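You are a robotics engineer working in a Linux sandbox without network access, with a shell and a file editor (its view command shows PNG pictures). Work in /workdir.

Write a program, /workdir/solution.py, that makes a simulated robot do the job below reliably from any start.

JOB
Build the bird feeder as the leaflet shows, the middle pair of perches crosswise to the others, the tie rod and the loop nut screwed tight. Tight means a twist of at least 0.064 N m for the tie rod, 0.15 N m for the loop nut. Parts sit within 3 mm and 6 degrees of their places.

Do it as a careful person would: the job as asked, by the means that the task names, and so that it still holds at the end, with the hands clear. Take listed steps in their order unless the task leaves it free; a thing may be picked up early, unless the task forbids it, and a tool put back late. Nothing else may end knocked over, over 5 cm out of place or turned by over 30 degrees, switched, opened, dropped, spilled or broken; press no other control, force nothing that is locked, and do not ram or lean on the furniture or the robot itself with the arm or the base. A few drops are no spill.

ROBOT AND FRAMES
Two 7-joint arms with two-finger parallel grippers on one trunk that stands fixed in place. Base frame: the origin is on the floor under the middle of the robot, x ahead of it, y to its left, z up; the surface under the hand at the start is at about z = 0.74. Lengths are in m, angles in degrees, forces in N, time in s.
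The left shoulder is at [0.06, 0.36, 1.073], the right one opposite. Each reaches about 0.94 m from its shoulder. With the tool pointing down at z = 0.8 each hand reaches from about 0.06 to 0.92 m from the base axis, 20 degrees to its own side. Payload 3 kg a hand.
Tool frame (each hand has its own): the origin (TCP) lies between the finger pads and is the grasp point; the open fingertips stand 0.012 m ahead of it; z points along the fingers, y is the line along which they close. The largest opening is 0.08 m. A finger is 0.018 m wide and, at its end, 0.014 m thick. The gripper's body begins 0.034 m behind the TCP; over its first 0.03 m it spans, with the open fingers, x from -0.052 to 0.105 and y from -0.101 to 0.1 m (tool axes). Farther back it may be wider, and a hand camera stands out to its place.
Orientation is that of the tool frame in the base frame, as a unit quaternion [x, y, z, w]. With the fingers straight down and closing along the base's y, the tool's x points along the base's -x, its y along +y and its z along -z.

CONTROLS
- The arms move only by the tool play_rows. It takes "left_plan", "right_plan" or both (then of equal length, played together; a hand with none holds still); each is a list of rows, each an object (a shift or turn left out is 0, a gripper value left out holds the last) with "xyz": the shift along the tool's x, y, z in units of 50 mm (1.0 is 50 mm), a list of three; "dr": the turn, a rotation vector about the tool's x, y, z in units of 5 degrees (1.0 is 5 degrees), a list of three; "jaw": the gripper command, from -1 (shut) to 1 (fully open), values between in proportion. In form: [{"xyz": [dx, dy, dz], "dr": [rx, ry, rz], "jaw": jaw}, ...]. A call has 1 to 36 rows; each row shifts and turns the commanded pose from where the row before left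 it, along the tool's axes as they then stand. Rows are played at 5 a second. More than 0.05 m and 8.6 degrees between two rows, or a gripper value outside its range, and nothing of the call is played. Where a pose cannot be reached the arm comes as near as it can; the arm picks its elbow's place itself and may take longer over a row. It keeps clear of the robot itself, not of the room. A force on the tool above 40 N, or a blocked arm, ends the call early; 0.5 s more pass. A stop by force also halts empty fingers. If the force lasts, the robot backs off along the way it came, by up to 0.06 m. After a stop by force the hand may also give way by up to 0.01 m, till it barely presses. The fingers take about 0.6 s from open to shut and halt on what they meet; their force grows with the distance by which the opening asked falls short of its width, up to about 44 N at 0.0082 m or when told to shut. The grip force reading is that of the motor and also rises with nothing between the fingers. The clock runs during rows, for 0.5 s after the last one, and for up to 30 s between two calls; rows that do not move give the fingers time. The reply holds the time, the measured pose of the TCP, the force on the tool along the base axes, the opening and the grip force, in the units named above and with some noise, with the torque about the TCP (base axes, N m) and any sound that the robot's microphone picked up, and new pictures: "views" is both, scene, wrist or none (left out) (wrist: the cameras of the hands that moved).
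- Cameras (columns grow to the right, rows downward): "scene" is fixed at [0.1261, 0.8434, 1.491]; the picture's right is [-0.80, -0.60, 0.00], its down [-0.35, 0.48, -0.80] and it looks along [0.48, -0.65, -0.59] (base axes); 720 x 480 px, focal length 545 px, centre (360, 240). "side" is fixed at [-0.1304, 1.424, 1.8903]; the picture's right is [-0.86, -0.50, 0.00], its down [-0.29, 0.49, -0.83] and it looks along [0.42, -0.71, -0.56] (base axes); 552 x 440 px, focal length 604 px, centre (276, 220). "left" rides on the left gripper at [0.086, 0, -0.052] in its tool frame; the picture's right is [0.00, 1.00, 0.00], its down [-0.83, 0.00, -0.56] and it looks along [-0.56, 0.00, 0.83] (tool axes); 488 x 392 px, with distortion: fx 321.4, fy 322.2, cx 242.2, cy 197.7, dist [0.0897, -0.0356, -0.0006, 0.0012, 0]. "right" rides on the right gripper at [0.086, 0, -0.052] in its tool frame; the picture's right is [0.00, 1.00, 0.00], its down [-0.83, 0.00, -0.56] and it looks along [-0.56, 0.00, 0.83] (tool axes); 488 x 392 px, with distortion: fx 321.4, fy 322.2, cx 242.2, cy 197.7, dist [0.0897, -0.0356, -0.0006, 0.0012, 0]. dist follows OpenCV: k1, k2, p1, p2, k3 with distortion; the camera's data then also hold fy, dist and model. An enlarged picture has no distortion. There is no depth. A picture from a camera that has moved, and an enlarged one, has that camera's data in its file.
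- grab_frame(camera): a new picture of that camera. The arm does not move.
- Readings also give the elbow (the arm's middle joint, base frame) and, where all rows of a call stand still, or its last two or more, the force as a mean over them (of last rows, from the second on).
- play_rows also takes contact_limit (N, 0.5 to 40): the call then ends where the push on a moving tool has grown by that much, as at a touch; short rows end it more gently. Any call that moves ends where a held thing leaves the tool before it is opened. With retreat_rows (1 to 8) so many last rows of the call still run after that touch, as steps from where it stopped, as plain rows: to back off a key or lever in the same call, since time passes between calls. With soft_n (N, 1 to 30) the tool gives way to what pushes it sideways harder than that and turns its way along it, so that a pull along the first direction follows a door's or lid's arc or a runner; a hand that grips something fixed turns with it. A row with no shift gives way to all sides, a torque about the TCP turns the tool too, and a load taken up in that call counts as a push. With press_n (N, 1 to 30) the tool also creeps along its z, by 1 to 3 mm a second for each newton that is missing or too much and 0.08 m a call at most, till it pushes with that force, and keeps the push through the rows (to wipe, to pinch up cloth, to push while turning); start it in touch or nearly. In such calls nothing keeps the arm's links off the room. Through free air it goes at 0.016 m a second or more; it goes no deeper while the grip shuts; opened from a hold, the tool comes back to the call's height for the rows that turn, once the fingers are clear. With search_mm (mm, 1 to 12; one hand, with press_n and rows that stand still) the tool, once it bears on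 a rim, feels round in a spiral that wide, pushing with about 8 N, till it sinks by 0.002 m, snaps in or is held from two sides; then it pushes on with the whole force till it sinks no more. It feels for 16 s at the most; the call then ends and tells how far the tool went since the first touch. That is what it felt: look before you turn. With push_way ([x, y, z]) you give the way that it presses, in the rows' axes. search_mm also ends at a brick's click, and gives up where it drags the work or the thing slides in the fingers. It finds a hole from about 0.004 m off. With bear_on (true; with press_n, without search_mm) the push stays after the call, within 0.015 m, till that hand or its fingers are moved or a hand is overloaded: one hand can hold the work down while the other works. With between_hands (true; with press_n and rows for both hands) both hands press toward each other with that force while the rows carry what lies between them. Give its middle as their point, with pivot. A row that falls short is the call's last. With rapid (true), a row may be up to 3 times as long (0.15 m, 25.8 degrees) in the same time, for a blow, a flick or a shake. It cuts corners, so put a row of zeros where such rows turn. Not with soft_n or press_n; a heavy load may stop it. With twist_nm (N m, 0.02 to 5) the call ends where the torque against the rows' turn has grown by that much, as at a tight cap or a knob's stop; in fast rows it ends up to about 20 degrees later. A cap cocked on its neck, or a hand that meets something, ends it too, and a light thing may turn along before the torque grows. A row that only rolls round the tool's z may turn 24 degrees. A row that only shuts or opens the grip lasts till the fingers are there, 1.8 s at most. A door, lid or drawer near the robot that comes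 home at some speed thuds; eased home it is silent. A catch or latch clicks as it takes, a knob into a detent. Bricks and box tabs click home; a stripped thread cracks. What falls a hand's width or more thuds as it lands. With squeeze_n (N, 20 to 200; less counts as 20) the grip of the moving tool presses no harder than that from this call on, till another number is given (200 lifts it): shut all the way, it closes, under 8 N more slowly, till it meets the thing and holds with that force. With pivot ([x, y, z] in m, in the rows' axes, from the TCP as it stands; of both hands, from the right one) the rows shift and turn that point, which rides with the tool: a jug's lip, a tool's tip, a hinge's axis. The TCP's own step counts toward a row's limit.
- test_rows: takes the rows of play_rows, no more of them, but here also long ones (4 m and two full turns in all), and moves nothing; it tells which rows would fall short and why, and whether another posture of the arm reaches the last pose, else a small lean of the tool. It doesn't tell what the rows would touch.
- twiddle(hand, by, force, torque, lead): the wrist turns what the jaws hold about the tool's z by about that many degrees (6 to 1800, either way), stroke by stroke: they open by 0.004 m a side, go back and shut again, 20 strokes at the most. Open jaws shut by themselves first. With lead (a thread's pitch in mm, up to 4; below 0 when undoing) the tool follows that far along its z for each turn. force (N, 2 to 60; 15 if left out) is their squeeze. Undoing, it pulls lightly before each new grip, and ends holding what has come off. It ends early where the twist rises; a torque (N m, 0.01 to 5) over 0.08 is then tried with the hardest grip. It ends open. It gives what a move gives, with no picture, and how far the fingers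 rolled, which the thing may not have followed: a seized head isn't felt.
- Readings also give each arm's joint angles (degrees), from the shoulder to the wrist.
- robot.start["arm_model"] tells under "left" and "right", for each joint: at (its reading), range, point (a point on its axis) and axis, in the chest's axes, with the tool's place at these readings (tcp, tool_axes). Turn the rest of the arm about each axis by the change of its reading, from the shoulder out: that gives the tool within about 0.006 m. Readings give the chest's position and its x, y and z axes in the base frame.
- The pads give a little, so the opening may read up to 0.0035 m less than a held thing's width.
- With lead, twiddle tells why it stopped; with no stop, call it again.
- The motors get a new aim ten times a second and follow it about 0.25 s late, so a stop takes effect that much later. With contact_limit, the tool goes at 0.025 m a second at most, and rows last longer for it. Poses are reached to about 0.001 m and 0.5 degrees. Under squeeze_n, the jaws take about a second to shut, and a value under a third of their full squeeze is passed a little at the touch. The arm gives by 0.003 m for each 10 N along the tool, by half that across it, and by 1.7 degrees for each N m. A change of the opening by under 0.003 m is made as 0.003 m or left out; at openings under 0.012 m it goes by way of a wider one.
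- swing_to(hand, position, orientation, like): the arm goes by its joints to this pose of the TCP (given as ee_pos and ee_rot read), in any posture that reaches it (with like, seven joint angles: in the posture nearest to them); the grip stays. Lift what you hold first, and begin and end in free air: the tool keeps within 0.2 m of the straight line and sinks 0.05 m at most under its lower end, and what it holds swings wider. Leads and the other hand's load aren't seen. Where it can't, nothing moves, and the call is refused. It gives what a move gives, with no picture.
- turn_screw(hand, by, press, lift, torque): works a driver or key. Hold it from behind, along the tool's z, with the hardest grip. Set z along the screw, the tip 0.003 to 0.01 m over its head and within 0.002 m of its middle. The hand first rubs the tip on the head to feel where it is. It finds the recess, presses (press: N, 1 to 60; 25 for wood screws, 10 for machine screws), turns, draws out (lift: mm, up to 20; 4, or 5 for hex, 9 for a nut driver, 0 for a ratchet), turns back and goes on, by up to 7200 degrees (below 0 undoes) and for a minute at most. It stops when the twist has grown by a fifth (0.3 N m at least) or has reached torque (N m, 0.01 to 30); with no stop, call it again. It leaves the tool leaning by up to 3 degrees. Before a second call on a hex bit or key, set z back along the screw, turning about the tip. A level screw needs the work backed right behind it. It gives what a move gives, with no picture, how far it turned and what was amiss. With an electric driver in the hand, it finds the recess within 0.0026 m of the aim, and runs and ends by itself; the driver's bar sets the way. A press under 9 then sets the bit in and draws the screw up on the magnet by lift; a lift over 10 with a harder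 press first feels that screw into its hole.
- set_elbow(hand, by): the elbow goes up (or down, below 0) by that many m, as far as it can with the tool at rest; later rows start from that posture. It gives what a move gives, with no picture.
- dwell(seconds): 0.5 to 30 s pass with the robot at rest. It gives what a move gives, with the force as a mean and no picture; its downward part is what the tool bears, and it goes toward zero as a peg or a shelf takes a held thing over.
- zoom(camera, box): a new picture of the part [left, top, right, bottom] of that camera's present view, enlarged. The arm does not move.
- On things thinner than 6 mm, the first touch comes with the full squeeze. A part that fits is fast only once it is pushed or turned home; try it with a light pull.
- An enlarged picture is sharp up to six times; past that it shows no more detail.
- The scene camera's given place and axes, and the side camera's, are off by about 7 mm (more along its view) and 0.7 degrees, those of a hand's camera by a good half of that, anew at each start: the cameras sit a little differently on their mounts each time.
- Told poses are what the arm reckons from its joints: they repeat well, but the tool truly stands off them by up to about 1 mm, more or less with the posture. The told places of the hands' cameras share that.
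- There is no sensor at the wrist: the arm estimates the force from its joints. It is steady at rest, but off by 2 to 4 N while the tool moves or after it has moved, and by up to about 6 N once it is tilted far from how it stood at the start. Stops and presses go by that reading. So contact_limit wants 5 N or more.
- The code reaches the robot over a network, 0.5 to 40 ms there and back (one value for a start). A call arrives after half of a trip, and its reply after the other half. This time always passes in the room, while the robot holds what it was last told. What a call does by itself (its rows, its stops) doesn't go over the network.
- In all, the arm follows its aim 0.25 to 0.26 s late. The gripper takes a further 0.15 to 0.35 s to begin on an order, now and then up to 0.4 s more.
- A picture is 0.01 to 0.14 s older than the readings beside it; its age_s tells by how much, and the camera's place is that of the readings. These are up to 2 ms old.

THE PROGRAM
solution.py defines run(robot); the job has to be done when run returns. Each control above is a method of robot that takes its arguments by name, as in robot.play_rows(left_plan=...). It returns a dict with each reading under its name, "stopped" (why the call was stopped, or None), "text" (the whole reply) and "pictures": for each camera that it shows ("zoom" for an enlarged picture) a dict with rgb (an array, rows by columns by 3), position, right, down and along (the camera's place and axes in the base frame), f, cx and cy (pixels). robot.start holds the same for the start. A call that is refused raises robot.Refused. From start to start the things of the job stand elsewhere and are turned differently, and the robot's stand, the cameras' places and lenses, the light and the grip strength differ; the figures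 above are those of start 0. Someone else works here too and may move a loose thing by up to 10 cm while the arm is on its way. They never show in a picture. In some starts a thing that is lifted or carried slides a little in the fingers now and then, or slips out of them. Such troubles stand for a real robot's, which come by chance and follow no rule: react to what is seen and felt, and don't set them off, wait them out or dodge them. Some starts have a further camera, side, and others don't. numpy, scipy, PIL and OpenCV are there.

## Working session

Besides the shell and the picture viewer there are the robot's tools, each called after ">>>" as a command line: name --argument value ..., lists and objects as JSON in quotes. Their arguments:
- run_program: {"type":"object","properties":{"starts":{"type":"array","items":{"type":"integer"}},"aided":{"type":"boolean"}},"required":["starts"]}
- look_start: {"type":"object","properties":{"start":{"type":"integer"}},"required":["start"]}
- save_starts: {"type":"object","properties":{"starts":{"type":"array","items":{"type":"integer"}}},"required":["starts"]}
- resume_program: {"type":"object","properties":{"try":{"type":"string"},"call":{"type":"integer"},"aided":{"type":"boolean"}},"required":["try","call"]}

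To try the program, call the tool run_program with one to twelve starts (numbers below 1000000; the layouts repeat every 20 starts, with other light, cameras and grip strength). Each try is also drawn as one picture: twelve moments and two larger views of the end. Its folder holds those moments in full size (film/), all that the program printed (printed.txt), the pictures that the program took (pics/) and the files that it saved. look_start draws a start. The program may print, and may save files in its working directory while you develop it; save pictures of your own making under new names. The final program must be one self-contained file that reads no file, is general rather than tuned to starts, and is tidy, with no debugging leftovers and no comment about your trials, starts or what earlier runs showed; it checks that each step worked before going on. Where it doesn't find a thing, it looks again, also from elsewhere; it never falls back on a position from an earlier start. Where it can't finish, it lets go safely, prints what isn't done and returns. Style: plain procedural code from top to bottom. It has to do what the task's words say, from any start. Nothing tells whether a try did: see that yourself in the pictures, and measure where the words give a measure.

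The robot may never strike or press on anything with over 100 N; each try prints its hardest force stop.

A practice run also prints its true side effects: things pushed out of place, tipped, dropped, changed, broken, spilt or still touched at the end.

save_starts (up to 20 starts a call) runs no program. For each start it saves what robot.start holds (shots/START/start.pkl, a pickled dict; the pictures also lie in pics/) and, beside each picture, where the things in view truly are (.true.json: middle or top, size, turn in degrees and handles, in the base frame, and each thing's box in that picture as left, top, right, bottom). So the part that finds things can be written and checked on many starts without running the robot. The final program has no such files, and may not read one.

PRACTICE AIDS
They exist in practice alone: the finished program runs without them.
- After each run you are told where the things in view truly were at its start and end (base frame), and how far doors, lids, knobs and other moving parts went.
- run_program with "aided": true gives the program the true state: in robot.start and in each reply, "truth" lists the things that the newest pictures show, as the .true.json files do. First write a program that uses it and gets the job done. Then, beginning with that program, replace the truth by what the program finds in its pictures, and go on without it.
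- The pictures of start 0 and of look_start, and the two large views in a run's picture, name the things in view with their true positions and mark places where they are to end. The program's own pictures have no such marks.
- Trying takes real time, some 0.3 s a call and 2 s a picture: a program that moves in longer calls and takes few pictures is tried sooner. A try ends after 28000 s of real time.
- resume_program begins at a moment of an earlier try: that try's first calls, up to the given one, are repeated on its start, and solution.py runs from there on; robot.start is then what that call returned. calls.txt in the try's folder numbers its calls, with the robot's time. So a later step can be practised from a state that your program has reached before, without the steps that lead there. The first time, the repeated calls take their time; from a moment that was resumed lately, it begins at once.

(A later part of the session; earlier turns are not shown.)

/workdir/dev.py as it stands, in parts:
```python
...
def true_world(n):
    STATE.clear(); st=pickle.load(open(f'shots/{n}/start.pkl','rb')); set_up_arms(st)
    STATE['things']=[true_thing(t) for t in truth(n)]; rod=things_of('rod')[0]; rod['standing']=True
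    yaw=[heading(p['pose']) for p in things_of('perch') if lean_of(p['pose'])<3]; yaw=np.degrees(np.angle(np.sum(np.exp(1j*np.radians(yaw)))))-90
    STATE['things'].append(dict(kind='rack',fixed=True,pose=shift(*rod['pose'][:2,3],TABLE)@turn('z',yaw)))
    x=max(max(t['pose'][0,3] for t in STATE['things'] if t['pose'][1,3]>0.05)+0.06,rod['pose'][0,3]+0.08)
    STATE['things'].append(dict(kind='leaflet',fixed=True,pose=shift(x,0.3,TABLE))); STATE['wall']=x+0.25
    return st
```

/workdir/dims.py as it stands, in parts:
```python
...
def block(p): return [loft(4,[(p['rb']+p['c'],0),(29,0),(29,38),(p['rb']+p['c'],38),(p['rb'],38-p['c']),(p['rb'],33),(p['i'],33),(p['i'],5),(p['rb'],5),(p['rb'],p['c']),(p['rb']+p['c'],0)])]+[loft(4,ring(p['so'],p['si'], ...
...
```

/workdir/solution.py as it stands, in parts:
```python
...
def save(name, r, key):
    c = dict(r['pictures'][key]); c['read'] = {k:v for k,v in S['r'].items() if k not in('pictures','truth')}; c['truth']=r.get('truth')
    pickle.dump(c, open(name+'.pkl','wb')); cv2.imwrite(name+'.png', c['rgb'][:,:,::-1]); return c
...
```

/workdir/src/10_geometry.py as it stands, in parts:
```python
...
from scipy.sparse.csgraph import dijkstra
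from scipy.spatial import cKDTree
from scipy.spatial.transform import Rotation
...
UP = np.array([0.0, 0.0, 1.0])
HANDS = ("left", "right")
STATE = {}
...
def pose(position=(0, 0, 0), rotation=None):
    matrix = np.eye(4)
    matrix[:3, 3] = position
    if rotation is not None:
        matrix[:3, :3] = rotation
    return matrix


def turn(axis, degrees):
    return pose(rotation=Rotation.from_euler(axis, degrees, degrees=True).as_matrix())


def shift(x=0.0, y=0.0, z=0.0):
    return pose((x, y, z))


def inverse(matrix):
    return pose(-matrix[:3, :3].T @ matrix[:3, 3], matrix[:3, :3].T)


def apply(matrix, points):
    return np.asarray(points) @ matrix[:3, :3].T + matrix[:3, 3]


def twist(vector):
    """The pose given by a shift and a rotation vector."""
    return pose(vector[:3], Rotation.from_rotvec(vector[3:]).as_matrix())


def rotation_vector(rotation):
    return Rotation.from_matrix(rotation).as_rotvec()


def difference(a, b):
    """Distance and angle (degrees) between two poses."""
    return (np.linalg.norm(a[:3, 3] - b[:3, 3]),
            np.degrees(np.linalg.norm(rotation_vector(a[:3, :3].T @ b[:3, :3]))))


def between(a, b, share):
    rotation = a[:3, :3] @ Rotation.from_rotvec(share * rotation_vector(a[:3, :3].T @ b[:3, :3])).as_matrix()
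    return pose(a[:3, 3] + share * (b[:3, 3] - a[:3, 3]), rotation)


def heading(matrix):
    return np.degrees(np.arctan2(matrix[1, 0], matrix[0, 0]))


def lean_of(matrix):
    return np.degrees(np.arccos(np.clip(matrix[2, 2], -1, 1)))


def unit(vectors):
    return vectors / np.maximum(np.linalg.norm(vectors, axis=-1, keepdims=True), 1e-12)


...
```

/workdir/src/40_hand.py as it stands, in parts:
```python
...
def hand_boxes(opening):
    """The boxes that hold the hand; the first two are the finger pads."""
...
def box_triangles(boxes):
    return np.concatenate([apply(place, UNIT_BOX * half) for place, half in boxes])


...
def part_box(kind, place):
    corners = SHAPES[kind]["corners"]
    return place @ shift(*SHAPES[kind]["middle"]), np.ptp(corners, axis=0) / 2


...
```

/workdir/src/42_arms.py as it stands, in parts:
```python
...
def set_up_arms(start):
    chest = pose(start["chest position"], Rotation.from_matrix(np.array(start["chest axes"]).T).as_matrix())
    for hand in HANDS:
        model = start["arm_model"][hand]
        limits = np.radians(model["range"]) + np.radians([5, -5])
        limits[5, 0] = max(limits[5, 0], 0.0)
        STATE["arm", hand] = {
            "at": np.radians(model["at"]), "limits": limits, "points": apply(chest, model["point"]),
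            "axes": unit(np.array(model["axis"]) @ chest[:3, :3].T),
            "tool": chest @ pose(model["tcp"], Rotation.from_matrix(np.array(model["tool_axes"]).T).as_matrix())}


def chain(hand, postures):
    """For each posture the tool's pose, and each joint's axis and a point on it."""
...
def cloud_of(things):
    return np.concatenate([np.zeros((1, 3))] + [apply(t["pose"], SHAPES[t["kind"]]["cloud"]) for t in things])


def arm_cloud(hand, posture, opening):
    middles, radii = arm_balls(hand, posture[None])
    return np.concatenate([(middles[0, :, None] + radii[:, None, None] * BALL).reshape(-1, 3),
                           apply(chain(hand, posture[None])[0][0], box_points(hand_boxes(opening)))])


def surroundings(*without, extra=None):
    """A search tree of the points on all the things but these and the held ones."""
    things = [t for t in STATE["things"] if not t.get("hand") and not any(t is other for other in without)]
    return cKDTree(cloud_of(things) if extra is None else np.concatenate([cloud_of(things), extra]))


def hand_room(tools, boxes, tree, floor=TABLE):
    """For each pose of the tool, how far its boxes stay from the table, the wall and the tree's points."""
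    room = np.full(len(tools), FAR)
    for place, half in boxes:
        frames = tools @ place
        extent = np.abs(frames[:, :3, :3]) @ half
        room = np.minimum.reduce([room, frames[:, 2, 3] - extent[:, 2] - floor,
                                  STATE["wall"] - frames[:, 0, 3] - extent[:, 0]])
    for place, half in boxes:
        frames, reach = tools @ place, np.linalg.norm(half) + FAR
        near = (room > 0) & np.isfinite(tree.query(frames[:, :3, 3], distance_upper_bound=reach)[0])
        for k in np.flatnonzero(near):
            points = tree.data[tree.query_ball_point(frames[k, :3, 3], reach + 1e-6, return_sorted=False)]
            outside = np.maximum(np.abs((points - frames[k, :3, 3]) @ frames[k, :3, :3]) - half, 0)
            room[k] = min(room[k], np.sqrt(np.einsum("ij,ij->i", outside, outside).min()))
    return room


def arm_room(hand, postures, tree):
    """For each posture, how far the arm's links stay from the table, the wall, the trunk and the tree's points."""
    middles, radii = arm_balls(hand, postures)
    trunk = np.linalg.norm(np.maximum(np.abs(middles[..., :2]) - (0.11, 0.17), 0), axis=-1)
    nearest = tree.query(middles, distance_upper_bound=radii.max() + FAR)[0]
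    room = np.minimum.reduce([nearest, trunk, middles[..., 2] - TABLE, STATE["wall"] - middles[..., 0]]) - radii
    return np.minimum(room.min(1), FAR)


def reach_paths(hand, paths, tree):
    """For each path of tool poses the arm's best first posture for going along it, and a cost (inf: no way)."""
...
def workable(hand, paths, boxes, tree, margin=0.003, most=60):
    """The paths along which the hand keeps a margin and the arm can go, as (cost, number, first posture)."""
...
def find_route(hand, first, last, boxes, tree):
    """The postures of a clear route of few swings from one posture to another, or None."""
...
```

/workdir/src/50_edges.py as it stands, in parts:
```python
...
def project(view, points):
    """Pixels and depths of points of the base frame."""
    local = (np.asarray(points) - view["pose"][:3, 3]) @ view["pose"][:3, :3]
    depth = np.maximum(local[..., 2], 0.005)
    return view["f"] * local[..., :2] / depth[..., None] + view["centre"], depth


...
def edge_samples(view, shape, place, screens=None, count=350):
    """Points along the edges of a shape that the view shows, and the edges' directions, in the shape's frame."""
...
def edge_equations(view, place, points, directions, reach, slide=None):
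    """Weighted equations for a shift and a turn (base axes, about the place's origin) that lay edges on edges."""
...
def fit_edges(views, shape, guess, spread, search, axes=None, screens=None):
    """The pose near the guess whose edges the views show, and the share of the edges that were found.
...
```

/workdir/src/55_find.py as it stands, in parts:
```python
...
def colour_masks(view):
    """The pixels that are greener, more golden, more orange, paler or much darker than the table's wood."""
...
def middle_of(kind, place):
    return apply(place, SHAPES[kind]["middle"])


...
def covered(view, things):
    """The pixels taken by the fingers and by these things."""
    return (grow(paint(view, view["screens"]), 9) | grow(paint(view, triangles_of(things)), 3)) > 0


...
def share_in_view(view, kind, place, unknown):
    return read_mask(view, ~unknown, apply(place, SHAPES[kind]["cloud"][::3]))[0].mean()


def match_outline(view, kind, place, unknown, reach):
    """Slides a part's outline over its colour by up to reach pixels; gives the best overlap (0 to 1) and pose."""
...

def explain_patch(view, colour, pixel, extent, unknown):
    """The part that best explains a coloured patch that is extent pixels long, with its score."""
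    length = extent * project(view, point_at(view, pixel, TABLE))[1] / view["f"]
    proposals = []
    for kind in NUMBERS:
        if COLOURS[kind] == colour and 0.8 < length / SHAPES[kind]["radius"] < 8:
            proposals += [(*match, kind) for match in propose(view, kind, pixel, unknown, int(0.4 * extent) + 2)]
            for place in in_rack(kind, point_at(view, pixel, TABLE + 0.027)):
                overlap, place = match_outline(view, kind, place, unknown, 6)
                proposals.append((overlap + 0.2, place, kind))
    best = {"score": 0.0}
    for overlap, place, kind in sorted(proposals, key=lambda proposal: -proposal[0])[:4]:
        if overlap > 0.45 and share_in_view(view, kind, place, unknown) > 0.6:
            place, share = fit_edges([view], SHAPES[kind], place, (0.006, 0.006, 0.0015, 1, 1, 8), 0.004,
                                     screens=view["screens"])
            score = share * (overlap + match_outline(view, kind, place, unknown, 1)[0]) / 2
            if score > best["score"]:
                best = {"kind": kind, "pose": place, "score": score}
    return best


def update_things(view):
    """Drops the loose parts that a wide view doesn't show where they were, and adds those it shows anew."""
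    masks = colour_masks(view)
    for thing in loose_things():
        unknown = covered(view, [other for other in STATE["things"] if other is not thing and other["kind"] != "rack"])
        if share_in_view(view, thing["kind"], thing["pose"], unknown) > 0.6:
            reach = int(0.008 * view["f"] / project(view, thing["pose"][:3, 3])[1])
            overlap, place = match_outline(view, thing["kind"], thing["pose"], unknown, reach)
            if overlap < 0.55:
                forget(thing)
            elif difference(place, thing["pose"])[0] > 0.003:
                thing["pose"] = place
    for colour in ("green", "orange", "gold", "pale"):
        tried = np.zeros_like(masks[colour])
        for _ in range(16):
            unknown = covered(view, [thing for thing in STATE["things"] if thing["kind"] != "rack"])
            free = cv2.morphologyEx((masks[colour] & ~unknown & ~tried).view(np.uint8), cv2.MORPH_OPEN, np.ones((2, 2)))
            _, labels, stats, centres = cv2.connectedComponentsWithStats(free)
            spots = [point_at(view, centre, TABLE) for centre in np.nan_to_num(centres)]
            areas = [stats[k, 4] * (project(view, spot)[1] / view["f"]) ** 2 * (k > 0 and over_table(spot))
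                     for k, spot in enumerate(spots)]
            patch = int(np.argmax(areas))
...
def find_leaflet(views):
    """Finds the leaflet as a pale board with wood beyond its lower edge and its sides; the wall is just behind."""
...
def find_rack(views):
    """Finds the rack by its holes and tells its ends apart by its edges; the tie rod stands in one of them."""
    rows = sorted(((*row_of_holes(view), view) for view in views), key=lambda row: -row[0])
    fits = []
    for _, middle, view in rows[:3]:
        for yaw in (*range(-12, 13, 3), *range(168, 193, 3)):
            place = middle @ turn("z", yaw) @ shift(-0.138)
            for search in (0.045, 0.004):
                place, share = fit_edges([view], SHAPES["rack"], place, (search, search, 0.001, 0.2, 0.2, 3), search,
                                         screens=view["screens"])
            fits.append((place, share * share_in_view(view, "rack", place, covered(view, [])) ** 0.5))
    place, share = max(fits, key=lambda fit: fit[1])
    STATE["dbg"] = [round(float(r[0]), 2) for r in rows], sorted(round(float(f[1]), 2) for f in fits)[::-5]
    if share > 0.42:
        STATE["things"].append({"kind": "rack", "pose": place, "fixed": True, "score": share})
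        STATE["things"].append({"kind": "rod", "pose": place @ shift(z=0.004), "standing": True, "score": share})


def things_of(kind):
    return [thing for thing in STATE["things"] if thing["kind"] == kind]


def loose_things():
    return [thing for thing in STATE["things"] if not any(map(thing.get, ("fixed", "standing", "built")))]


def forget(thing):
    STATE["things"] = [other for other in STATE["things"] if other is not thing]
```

```bash
cd /workdir
sed -i 's/def hand_room(tools, boxes, tree, floor=TABLE):/def hand_room(tools, boxes, tree, floor=None):/; s/frames\[:, 2, 3\] - extent\[:, 2\] - floor,/frames[:, 2, 3] - extent[:, 2] - (floor or STATE["floor"]),/; s/middles\[..., 2\] - TABLE, STATE/middles[..., 2] - min(STATE["floor"], 0.95), STATE/' src/42_arms.py
cat > src/45_moves.py <<'E'
# ---------------------------------------------------------------- moving the robot

class Hitch(Exception):
    """A step didn't work; the step is tried again from a new look."""


def other(hand):
    return HANDS[hand == "left"]


def tool_pose(hand):
    return pose(STATE["now"][hand + "_ee_pos"], Rotation.from_quat(STATE["now"][hand + "_ee_rot"]).as_matrix())


def posture(hand):
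    return np.radians(STATE["now"][hand + "_joint angles"])


def gap(hand):
    return STATE["now"][hand + "_finger_gap"]


def held_by(hand):
    return next((thing for thing in STATE["things"] if thing.get("hand") == hand), None)


def note(reply):
    """Keeps a reply's readings, and the places of the things in the hands."""
    STATE["now"] = reply
    for thing in filter(None, map(held_by, HANDS)):
        thing["pose"] = tool_pose(thing["hand"]) @ thing["hold"]
    return reply


def play(robot, hand, rows, **options):
    try:
        return note(robot.play_rows(**{hand + "_plan": rows}, **options))
    except robot.Refused as refusal:
        raise Hitch(f"a move was refused: {refusal}")


def check_grip(hand):
    """Raises a hitch if the thing that the hand held has left it."""
    thing = held_by(hand)
    if thing and gap(hand) < max(0.5 * thing["width"] - 0.001, thing["width"] - 0.012):
        forget(thing)
        STATE["dropped"] = thing
        raise Hitch(f"the {thing['kind']} has slipped out of the fingers")


def set_opening(robot, hand, opening):
    if abs(gap(hand) - opening) > 0.002:
        play(robot, hand, [{"jaw": float(opening / 0.04 - 1)}])


def shut(robot, hand, squeeze):
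    play(robot, hand, [{"jaw": -1.0}], squeeze_n=squeeze)


def glide(robot, hand, target, pace=0.02, **options):
    """Moves the tool straight to a pose, by pace (m) a row; tells whether it got there."""
    start = tool_pose(hand)
    distance, angle = difference(start, target)
    count = int(max(distance / pace, angle / min(7.0, 500 * pace))) + 1
    poses = [between(start, target, k / count) for k in range(count + 1)]
    steps = [inverse(a) @ b for a, b in zip(poses, poses[1:])]
    rows = [{"xyz": (step[:3, 3] / 0.05).tolist(), "dr": (np.degrees(rotation_vector(step[:3, :3])) / 5).tolist()}
            for step in steps]
    for first in range(0, count, 36):
        reply = play(robot, hand, rows[first:first + 36], **options)
        check_grip(hand)
        if reply["stopped"]:
            return False
    distance, angle = difference(tool_pose(hand), target)
    return distance < 0.004 and angle < 2.5


def feel_to(robot, hand, target, pace=0.004, limit=9.0):
    """Glides slowly, and stops at a touch."""
    return glide(robot, hand, target, pace, contact_limit=limit)


def swing_there(robot, hand, goal):
    thing = held_by(hand)
    boxes = hand_boxes(gap(hand)) + ([part_box(thing["kind"], thing["hold"])] if thing else [])
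    extra = [arm_cloud(other(hand), posture(other(hand)), gap(other(hand))), cloud_of(filter(None, [held_by(other(hand))]))]
    route = find_route(hand, posture(hand), goal, boxes, surroundings(extra=np.concatenate(extra)))
    if route is None:
        raise Hitch(f"the {hand} arm finds no clear way")
    for stop in route:
        target = chain(hand, stop[None])[0][0]
        try:
            reply = note(robot.swing_to(hand=hand, position=target[:3, 3].tolist(), like=np.degrees(stop).tolist(),
                                        orientation=Rotation.from_matrix(target[:3, :3]).as_quat().tolist()))
        except robot.Refused as refusal:
            raise Hitch(f"a swing was refused: {refusal}")
        check_grip(hand)
        if difference(tool_pose(hand), target)[0] > 0.01:
            raise Hitch(f"a swing fell short: {reply['stopped']}")


def park(robot, hand):
    if np.abs(posture(hand) - STATE["home", hand]).max() > 0.1:
        swing_there(robot, hand, STATE["home", hand])


def travel(robot, hand, goal):
    """Takes an arm to a posture, with the other arm parked."""
    park(robot, other(hand))
    swing_there(robot, hand, goal)


def detour(hand, goal):
    """A cost for the way from the present posture."""
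    return 0.15 * np.abs(goal - posture(hand)).max()


E
cat > src/60_look.py <<'E'
# ---------------------------------------------------------------- looking with the hand cameras

def photograph(robot, hand, points=None):
    """A view without distortion from a hand's camera: of all that it sees, or enlarged round some points."""
    focal, centre, size = STATE["lens", hand]
    middle, half = size / 2, size / 2
    if points is not None:
        pixels = project({"pose": tool_pose(hand) @ CAMERA @ STATE["mount", hand], "f": focal, "centre": centre}, points)[0]
        low, high = np.clip(pixels.min(0), 0, size), np.clip(pixels.max(0), 0, size)
        half = size / 2 * np.clip(np.max((high - low + 24) / size) * 1.15, 0.22, 1.0)
        middle = np.clip((low + high) / 2, half, size - half)
    picture = robot.zoom(camera=hand, box=np.r_[middle - half, middle + half].tolist())["pictures"]["zoom"]
    axes = Rotation.from_matrix(np.array([picture["right"], picture["down"], picture["along"]]).T).as_matrix()
    told = pose(picture["position"], axes)
    return {"rgb": picture["rgb"], "f": picture["f"], "centre": np.array([picture["cx"], picture["cy"]]) - 0.5,
            "told": told, "pose": told @ STATE["mount", hand], "hand": hand,
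            "screens": apply(tool_pose(hand), box_triangles(hand_boxes(gap(hand))[:4]))}


def corners_of(things):
    return np.concatenate([apply(thing["pose"], SHAPES[thing["kind"]]["corners"]) for thing in things])


def look_at(robot, hands, point, distances, tilts, yaws=range(0, 360, 30), away_from=()):
    """Brings a camera to face a point with nothing high in between, unlike some earlier views; gives its hand."""
    tools = [shift(*point) @ place @ shift(*-(CAMERA @ (0, 0, distance, 1))[:3])
             for distance in distances for tilt in tilts for place in (tool(yaw, tilt) for yaw in yaws)]
    tree = surroundings()
    choices = []
    for hand in hands:
        for cost, number, goal in workable(hand, [[place] for place in tools], hand_boxes(gap(hand)), tree, 0.02):
            eye = (tools[number] @ CAMERA)[:3, 3]
            sight = np.linspace(point + 0.07 * unit(eye - point), eye, 20)
            cost += 2 * (tree.query(sight)[0].min() < 0.02)
            cost += sum(2 * (unit(eye - point) @ unit(view["pose"][:3, 3] - point) > 0.93) for view in away_from)
            choices.append((0.5 * cost + 2 * detour(hand, goal) + 0.6 * hands.index(hand), hand, goal))
    for _, hand, goal in sorted(choices, key=lambda choice: choice[0])[:4]:
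        try:
            travel(robot, hand, goal)
            return hand
        except Hitch as hitch:
            print("Looking from elsewhere:", hitch)
    raise Hitch("no camera can be brought to look there")


def sweep(robot, offset=(0.0, 0.0)):
    """Wide views of the whole table."""
    views = []
    for hand, side in (("left", 1), ("right", -1)):
        set_opening(robot, hand, 0.079)
        for x, y in ((0.68, 0.14), (0.68, 0.42), (0.38, 0.46), (0.38, 0.14)):
            try:
                look_at(robot, [hand], np.array([x + offset[0], side * (y + offset[1]), TABLE]), (0.5,), (-28, -14),
                        range(0, 360, 45))
                views.append(photograph(robot, hand))
            except Hitch as hitch:
                print("A view is left out:", hitch)
    return views


def calibrate(hand, views, dish):
    """Finds how the camera sits on its mount, and where the dish is, from views of the dish."""
    prior = np.diag(1 / np.r_[[0.004] * 3, np.radians([0.5] * 3), 0.02, 0.02, 0.0007, np.radians([0.05, 0.05, 5])])
    amounts, guess = np.zeros(12), dish["pose"]
    for search in (0.012, 0.002):
        rows, values = [prior], [-prior @ amounts]
        for view in views:
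            place, share = fit_edges([view], SHAPES["dish"], dish["pose"], (0.008, 0.008, 0.008, 1, 1, 3), search,
                                     screens=view["screens"])
            if share < 0.4:
                continue
            matrix = edge_equations(view, place, *edge_samples(view, SHAPES["dish"], place, view["screens"]), 1.8)[0]
            spread = np.linalg.inv(matrix.T @ matrix + np.eye(6)) + np.diag(np.r_[[0.0004] * 3, [0.002] * 3] ** 2)
            weights = np.linalg.cholesky(np.linalg.inv(spread)).T
            axes, lever = view["pose"][:3, :3], np.cross(np.eye(3), place[:3, 3] - view["pose"][:3, 3])
            rows.append(weights @ np.block([[-axes, lever @ axes, np.eye(3), np.zeros((3, 3))],
                                            [np.zeros((3, 3)), -axes, np.zeros((3, 3)), np.eye(3)]]))
            values.append(weights @ np.r_[place[:3, 3] - dish["pose"][:3, 3],
                                          rotation_vector(place[:3, :3] @ dish["pose"][:3, :3].T)])
        amounts = amounts + np.linalg.lstsq(np.vstack(rows), np.concatenate(values), rcond=None)[0]
        misfit = np.vstack(rows[1:] or [prior]) @ np.linalg.lstsq(np.vstack(rows), np.concatenate(values), rcond=None)[0]
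        misfit = np.abs(misfit - np.concatenate(values[1:] or values)).max()
        STATE["mount", hand] = twist(amounts[:6])
        dish["pose"] = pose(guess[:3, 3] + amounts[6:9], twist(amounts[6:])[:3, :3] @ guess[:3, :3])
        for view in views:
            view["pose"] = view["told"] @ STATE["mount", hand]
    STATE["dbg"] = (len(rows) - 1, misfit, amounts)
    return len(rows) > 3 and misfit < 6


def level(place):
    """The pose of a thing that stands upright on the table."""
    return shift(*place[:2, 3], TABLE) @ turn("z", heading(place))


def calibrate_on_dish(robot, hand):
    for _ in range(3):
        dish = find(robot, "dish")[0]
        STATE["mount", hand], dish["pose"], views = np.eye(4), level(dish["pose"]), []
        for yaw, tilt, distance in ((0, -30, 0.33), (90, -5, 0.19), (180, -34, 0.2), (270, -5, 0.19), (0, 10, 0.17)):
            try:
                look_at(robot, [hand], dish["pose"][:3, 3] + 0.02 * UP, (distance, distance + 0.06), (tilt, tilt - 15),
                        (yaw - 30, yaw, yaw + 30))
                views.append(photograph(robot, hand, corners_of([dish])))
            except Hitch as hitch:
                print("A view is left out:", hitch)
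        if calibrate(hand, views, dish):
            return
        STATE["mount", hand] = np.eye(4)
        forget(dish)
    raise Hitch(f"the {hand} camera's views of the dish don't agree")


def find(robot, kind):
    """The loose things of a kind; if none is known, the table is searched, from other places each time."""
    for offset in ((0.0, 0.0), (-0.08, 0.1), (0.08, -0.1), None):
        things = [thing for thing in things_of(kind) if not thing.get("built")]
        if things:
            return things
        if offset:
            for view in sweep(robot, offset):
                update_things(view)
    raise Hitch(f"no {kind} is to be seen")


def survey(robot):
    """Finds the leaflet, the rack and the parts, from high over them all, and calibrates the cameras."""
    views = []
    for offset in ((0.0, 0.0), (0.07, -0.08), (-0.07, 0.08)):
        views += sweep(robot, offset)
        if not things_of("leaflet"):
            find_leaflet(views)
        if not things_of("rack"):
            find_rack(views)
        if things_of("leaflet") and things_of("rack"):
            break
    for view in views:
        update_things(view, ("green",))
    STATE["floor"] = TABLE + 0.055
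    for hand in HANDS[::-1]:
        calibrate_on_dish(robot, hand)
    for view in views:
        view["pose"] = view["told"] @ STATE["mount", view["hand"]]
    for rack in things_of("rack"):
        rack["pose"] = level(fit_edges(views, SHAPES["rack"], rack["pose"], (0.01, 0.01, 0.001, 0.2, 0.2, 3), 0.012)[0])
        things_of("rod")[0]["pose"] = rack["pose"] @ shift(z=0.004)
    STATE["things"] = [t for t in STATE["things"] if t["kind"] != "block"]
    for view in views:
        update_things(view)
    STATE["floor"] = TABLE
    STATE["area"] = Delaunay([thing["pose"][:2, 3] for thing in STATE["things"] if thing["kind"] != "leaflet"])


def begin(robot):
    STATE.clear()
    STATE.update(things=[], now=robot.start, floor=TABLE + ROD_TOP + 0.02, wall=1.0)
    set_up_arms(robot.start)
    for hand, side in (("left", 1), ("right", -1)):
        picture = robot.start["pictures"][hand]
        STATE["lens", hand] = picture["f"], np.array([picture["cx"], picture["cy"]]), np.array(picture["rgb"].shape[1::-1])
        STATE["mount", hand] = np.eye(4)
        STATE["home", hand] = reach_paths(hand, [[shift(0.33, 0.58 * side, 1.17) @ tool(0)]], surroundings())[0][0]


E
sed -i 's/^from scipy.spatial import cKDTree/from scipy.spatial import Delaunay, cKDTree/' src/10_geometry.py
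python3 - <<'E'
s=open('/workdir/src/55_find.py').read()
a=s.index('def update_things'); b=s.index('        tried = np.zeros_like')
s=s[:a]+'''def update_things(view, colours=("green", "orange", "gold", "pale")):
    """Drops the loose parts that a wide view doesn't show where they were, and adds those it shows anew."""
    masks = colour_masks(view)
    for thing in loose_things():
        kind, depth = thing["kind"], project(view, thing["pose"][:3, 3])[1]
        unknown = covered(view, [t for t in STATE["things"] if t is not thing and t["kind"] != "rack"])
        if share_in_view(view, kind, thing["pose"], unknown) > 0.6:
            overlap, place = match_outline(view, kind, thing["pose"], unknown, int(0.008 * view["f"] / depth))
            place, share = fit_on_table(view, kind, place if overlap > 0.5 else thing["pose"])
            if share * overlap < 0.25 and (share < 0.5 or overlap < 0.15):
                forget(thing)
            elif share * overlap > 0.8 * thing["score"]:
                thing.update(pose=place, score=share * overlap)
    for colour in colours:
'''+s[b:]
s=s.replace('''fit_edges([view], SHAPES[kind], place, (0.006, 0.006, 0.0015, 1, 1, 8), 0.004,
                                     screens=view["screens"])''','fit_on_table(view, kind, place)')
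s=s.replace('''def explain_patch''','''def fit_on_table(view, kind, guess):
    return fit_edges([view], SHAPES[kind], guess, (0.006, 0.006, 0.001, 0.5, 0.5, 8), 0.004, screens=view["screens"])


def explain_patch''')
s=s.replace('''    STATE["dbg"] = [round(float(r[0]), 2) for r in rows], sorted(round(float(f[1]), 2) for f in fits)[::-5]
''','')
open('/workdir/src/55_find.py','w').write(s)
E
cat > tail.py <<'E'


# ================================================================ development aids (not in the final program)
import pickle as _pickle, time as _time, traceback as _tb, zlib as _zlib, base64 as _b64
np.set_printoptions(precision=4, suppress=True, linewidth=200)
_D = {"n": 0, "calls": 0, "t0": _time.time(), "c0": _time.process_time(), "truth": [], "view": None, "fits": []}
_NAMES = {'feeder dish': 'dish', 'tie rod': 'rod', 'perch': 'perch', 'seed tube': 'tube', 'port block': 'block', 'seed cone': 'cone', 'feeder roof': 'roof', 'loop nut': 'nut'}
def log(*a):
    print(f"[{STATE['now']['time_s']:.0f}s c{_D['calls']} v{_D['n']}]", *a, flush=True)
class _Robot:
    def __init__(self, r): self.r = r; self.start = r.start; self.Refused = r.Refused
    def __getattr__(self, name):
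        def call(**kw):
            _D["calls"] += 1
            reply = getattr(self.r, name)(**kw)
            if reply.get("truth"): _D["truth"] = reply["truth"]["things"] if isinstance(reply["truth"], dict) else reply["truth"]
            text = [l for l in reply["text"].split("\n") if l and not l.startswith(("left_", "right_", "chest", "time_s"))]
            if name != "zoom" and (reply.get("stopped") or any(w in reply["text"] for w in ("reach", "short", "thud", "crack", "click", "sound", "heard"))): log("  !", name, reply.get("stopped"), " ".join(text)[:260])
            return reply
        return call
def _small(v): return {k: (cv2.imencode(".jpg", x, [cv2.IMWRITE_JPEG_QUALITY, 97])[1] if k == "rgb" else x) for k, x in v.items() if k not in ("slopes", "masks")}
def _state(): return {k: ([{a: b for a, b in t.items() if a != "views"} for t in v] if k == "things" else {a: b for a, b in v.items() if a != "pictures"} if k == "now" else v) for k, v in STATE.items() if k != "dropped"}
_photo = photograph
def photograph(robot, hand, points=None):
    v = _photo(robot, hand, points); _D["n"] += 1; v["id"] = _D["n"]
    _pickle.dump({"view": _small(v), "state": _state(), "truth": _D["truth"]}, open(f"v{_D['n']:03d}.pkl", "wb")); return v
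def err(thing):
    m = middle_of(thing["kind"], thing["pose"]); c = [t for t in _D["truth"] if _NAMES.get(t["name"]) == thing["kind"]]
    if not c: return "no truth"
    t = min(c, key=lambda t: np.linalg.norm(m - t["centre"]))
    return f"err {np.round((m - t['centre']) * 1000, 1)} lean {lean_of(thing['pose']):.1f}/{t['tilt']} yaw {heading(thing['pose']):.1f}/{t['yaw']}"
def show_things():
    for t in STATE["things"]: log("   ", t["kind"], middle_of(t["kind"], t["pose"]).round(3), f"lean {lean_of(t['pose']):.0f} yaw {heading(t['pose']):.0f} s {t.get('score', 0):.2f}")
def checkpoint(name):
    _pickle.dump((_state(), _D["calls"], _D["n"]), open(f"cp_{name}.pkl", "wb")); log("checkpoint", name, f"cpu {_time.process_time() - _D['c0']:.0f} real {_time.time() - _D['t0']:.0f}")
def restore(robot, text):
    s, _D["calls"], _D["n"] = _pickle.loads(_zlib.decompress(_b64.b64decode(text))); STATE.clear(); STATE.update(s); note(robot.start)
E
cat > e1.py <<'E'
def run(robot):
    robot=_Robot(robot); begin(robot)
    global calibrate
    _c=calibrate
    def calibrate(h,v,d):
        ok=_c(h,v,d); n,m,a=STATE['dbg']; log('calib',h,ok,n,round(m,1),(a[:3]*1000).round(1),np.degrees(a[3:6]).round(2),d['pose'][:3,3],err(d)); return ok
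    try: survey(robot)
    except Exception: print(_tb.format_exc())
    show_things(); checkpoint('survey')
E
cat > build.sh <<'E'
#!/bin/bash
# build.sh [dev files...]: src/*.py (+ dev files) -> solution.py
cd /workdir; cat src/*.py "$@" > solution.py; python3 -m py_compile solution.py && wc -l solution.py
E
chmod +x build.sh; ./build.sh tail.py e1.py; sed -i "s/STATE.clear(); st=pickle/STATE.clear(); STATE['floor']=TABLE; st=pickle/" dev.py
```

```text
1210 solution.py
```

```bash
cd /workdir && ls -la . src && cat build.sh tail.py e1.py
```

```text
.:
total 184
drwxr-xr-x  9 agent agent  4096 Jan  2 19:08 .
drwxr-xr-x 22 root  root   4096 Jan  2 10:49 ..
drwxr-xr-x  2 agent agent  4096 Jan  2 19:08 __pycache__
-rwxr-xr-x  1 agent agent   178 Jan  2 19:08 build.sh
-rw-r--r--  1 agent agent  2786 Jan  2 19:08 dev.py
-rw-r--r--  1 agent agent  3747 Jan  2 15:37 dims.py
-rw-r--r--  1 agent agent   384 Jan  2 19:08 e1.py
-rw-r--r--  1 agent agent  1673 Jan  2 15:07 kin0.py
-rw-r--r--  1 agent agent  3437 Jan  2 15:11 lib0.py
-rw-r--r--  1 agent agent  1310 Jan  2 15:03 meas.py
-rw-r--r--  1 agent agent   720 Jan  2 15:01 mont.py
-rw-r--r--  1 agent agent   547 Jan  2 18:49 ov.py
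drwxr-xr-x  2 agent agent  4096 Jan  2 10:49 pics
drwxr-xr-x 23 agent agent  4096 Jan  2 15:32 runs
drwxr-xr-x 22 agent agent  4096 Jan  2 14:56 shots
-rw-r--r--  1 agent agent 62462 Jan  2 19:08 solution.py
drwxr-xr-x  2 agent agent  4096 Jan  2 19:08 src
drwxr-xr-x  3 agent agent  4096 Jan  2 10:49 start0
-rw-r--r--  1 agent agent  1013 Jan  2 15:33 t1.py
-rw-r--r--  1 agent agent   555 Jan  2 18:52 t2.py
-rw-r--r--  1 agent agent  1603 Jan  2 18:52 t3.py
-rw-r--r--  1 agent agent   823 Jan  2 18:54 t4.py
-rw-r--r--  1 agent agent  1003 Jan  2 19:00 t5.py
-rw-r--r--  1 agent agent   542 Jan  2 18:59 t6.py
-rw-r--r--  1 agent agent   762 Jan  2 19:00 t7.py
-rw-r--r--  1 agent agent  1343 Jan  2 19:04 t8.py
-rw-r--r--  1 agent agent   843 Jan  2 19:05 t9.py
-rw-r--r--  1 agent agent  2995 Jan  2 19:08 tail.py
drwxr-xr-x  2 agent agent  4096 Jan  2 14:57 v

src:
total 88
drwxr-xr-x 2 agent agent  4096 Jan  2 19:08 .
drwxr-xr-x 9 agent agent  4096 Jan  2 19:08 ..
-rw-r--r-- 1 agent agent  2113 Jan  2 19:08 10_geometry.py
-rw-r--r-- 1 agent agent  2610 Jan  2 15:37 20_shapes.py
-rw-r--r-- 1 agent agent  5779 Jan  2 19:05 30_parts.py
-rw-r--r-- 1 agent agent  1851 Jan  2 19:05 40_hand.py
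-rw-r--r-- 1 agent agent 11784 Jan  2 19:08 42_arms.py
-rw-r--r-- 1 agent agent  4172 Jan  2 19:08 45_moves.py
-rw-r--r-- 1 agent agent  8421 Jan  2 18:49 50_edges.py
-rw-r--r-- 1 agent agent 13853 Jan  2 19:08 55_find.py
-rw-r--r-- 1 agent agent  8500 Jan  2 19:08 60_look.py
#!/bin/bash
# build.sh [dev files...]: src/*.py (+ dev files) -> solution.py
cd /workdir; cat src/*.py "$@" > solution.py; python3 -m py_compile solution.py && wc -l solution.py


# ================================================================ development aids (not in the final program)
import pickle as _pickle, time as _time, traceback as _tb, zlib as _zlib, base64 as _b64
np.set_printoptions(precision=4, suppress=True, linewidth=200)
_D = {"n": 0, "calls": 0, "t0": _time.time(), "c0": _time.process_time(), "truth": [], "view": None, "fits": []}
_NAMES = {'feeder dish': 'dish', 'tie rod': 'rod', 'perch': 'perch', 'seed tube': 'tube', 'port block': 'block', 'seed cone': 'cone', 'feeder roof': 'roof', 'loop nut': 'nut'}
def log(*a):
    print(f"[{STATE['now']['time_s']:.0f}s c{_D['calls']} v{_D['n']}]", *a, flush=True)
class _Robot:
    def __init__(self, r): self.r = r; self.start = r.start; self.Refused = r.Refused
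    def __getattr__(self, name):
        def call(**kw):
            _D["calls"] += 1
            reply = getattr(self.r, name)(**kw)
            if reply.get("truth"): _D["truth"] = reply["truth"]["things"] if isinstance(reply["truth"], dict) else reply["truth"]
            text = [l for l in reply["text"].split("\n") if l and not l.startswith(("left_", "right_", "chest", "time_s"))]
            if name != "zoom" and (reply.get("stopped") or any(w in reply["text"] for w in ("reach", "short", "thud", "crack", "click", "sound", "heard"))): log("  !", name, reply.get("stopped"), " ".join(text)[:260])
            return reply
        return call
def _small(v): return {k: (cv2.imencode(".jpg", x, [cv2.IMWRITE_JPEG_QUALITY, 97])[1] if k == "rgb" else x) for k, x in v.items() if k not in ("slopes", "masks")}
def _state(): return {k: ([{a: b for a, b in t.items() if a != "views"} for t in v] if k == "things" else {a: b for a, b in v.items() if a != "pictures"} if k == "now" else v) for k, v in STATE.items() if k != "dropped"}
_photo = photograph
def photograph(robot, hand, points=None):
    v = _photo(robot, hand, points); _D["n"] += 1; v["id"] = _D["n"]
    _pickle.dump({"view": _small(v), "state": _state(), "truth": _D["truth"]}, open(f"v{_D['n']:03d}.pkl", "wb")); return v
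def err(thing):
    m = middle_of(thing["kind"], thing["pose"]); c = [t for t in _D["truth"] if _NAMES.get(t["name"]) == thing["kind"]]
    if not c: return "no truth"
    t = min(c, key=lambda t: np.linalg.norm(m - t["centre"]))
    return f"err {np.round((m - t['centre']) * 1000, 1)} lean {lean_of(thing['pose']):.1f}/{t['tilt']} yaw {heading(thing['pose']):.1f}/{t['yaw']}"
def show_things():
    for t in STATE["things"]: log("   ", t["kind"], middle_of(t["kind"], t["pose"]).round(3), f"lean {lean_of(t['pose']):.0f} yaw {heading(t['pose']):.0f} s {t.get('score', 0):.2f}")
def checkpoint(name):
    _pickle.dump((_state(), _D["calls"], _D["n"]), open(f"cp_{name}.pkl", "wb")); log("checkpoint", name, f"cpu {_time.process_time() - _D['c0']:.0f} real {_time.time() - _D['t0']:.0f}")
def restore(robot, text):
    s, _D["calls"], _D["n"] = _pickle.loads(_zlib.decompress(_b64.b64decode(text))); STATE.clear(); STATE.update(s); note(robot.start)
def run(robot):
    robot=_Robot(robot); begin(robot)
    global calibrate
    _c=calibrate
    def calibrate(h,v,d):
        ok=_c(h,v,d); n,m,a=STATE['dbg']; log('calib',h,ok,n,round(m,1),(a[:3]*1000).round(1),np.degrees(a[3:6]).round(2),d['pose'][:3,3],err(d)); return ok
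    try: survey(robot)
    except Exception: print(_tb.format_exc())
    show_things(); checkpoint('survey')
```

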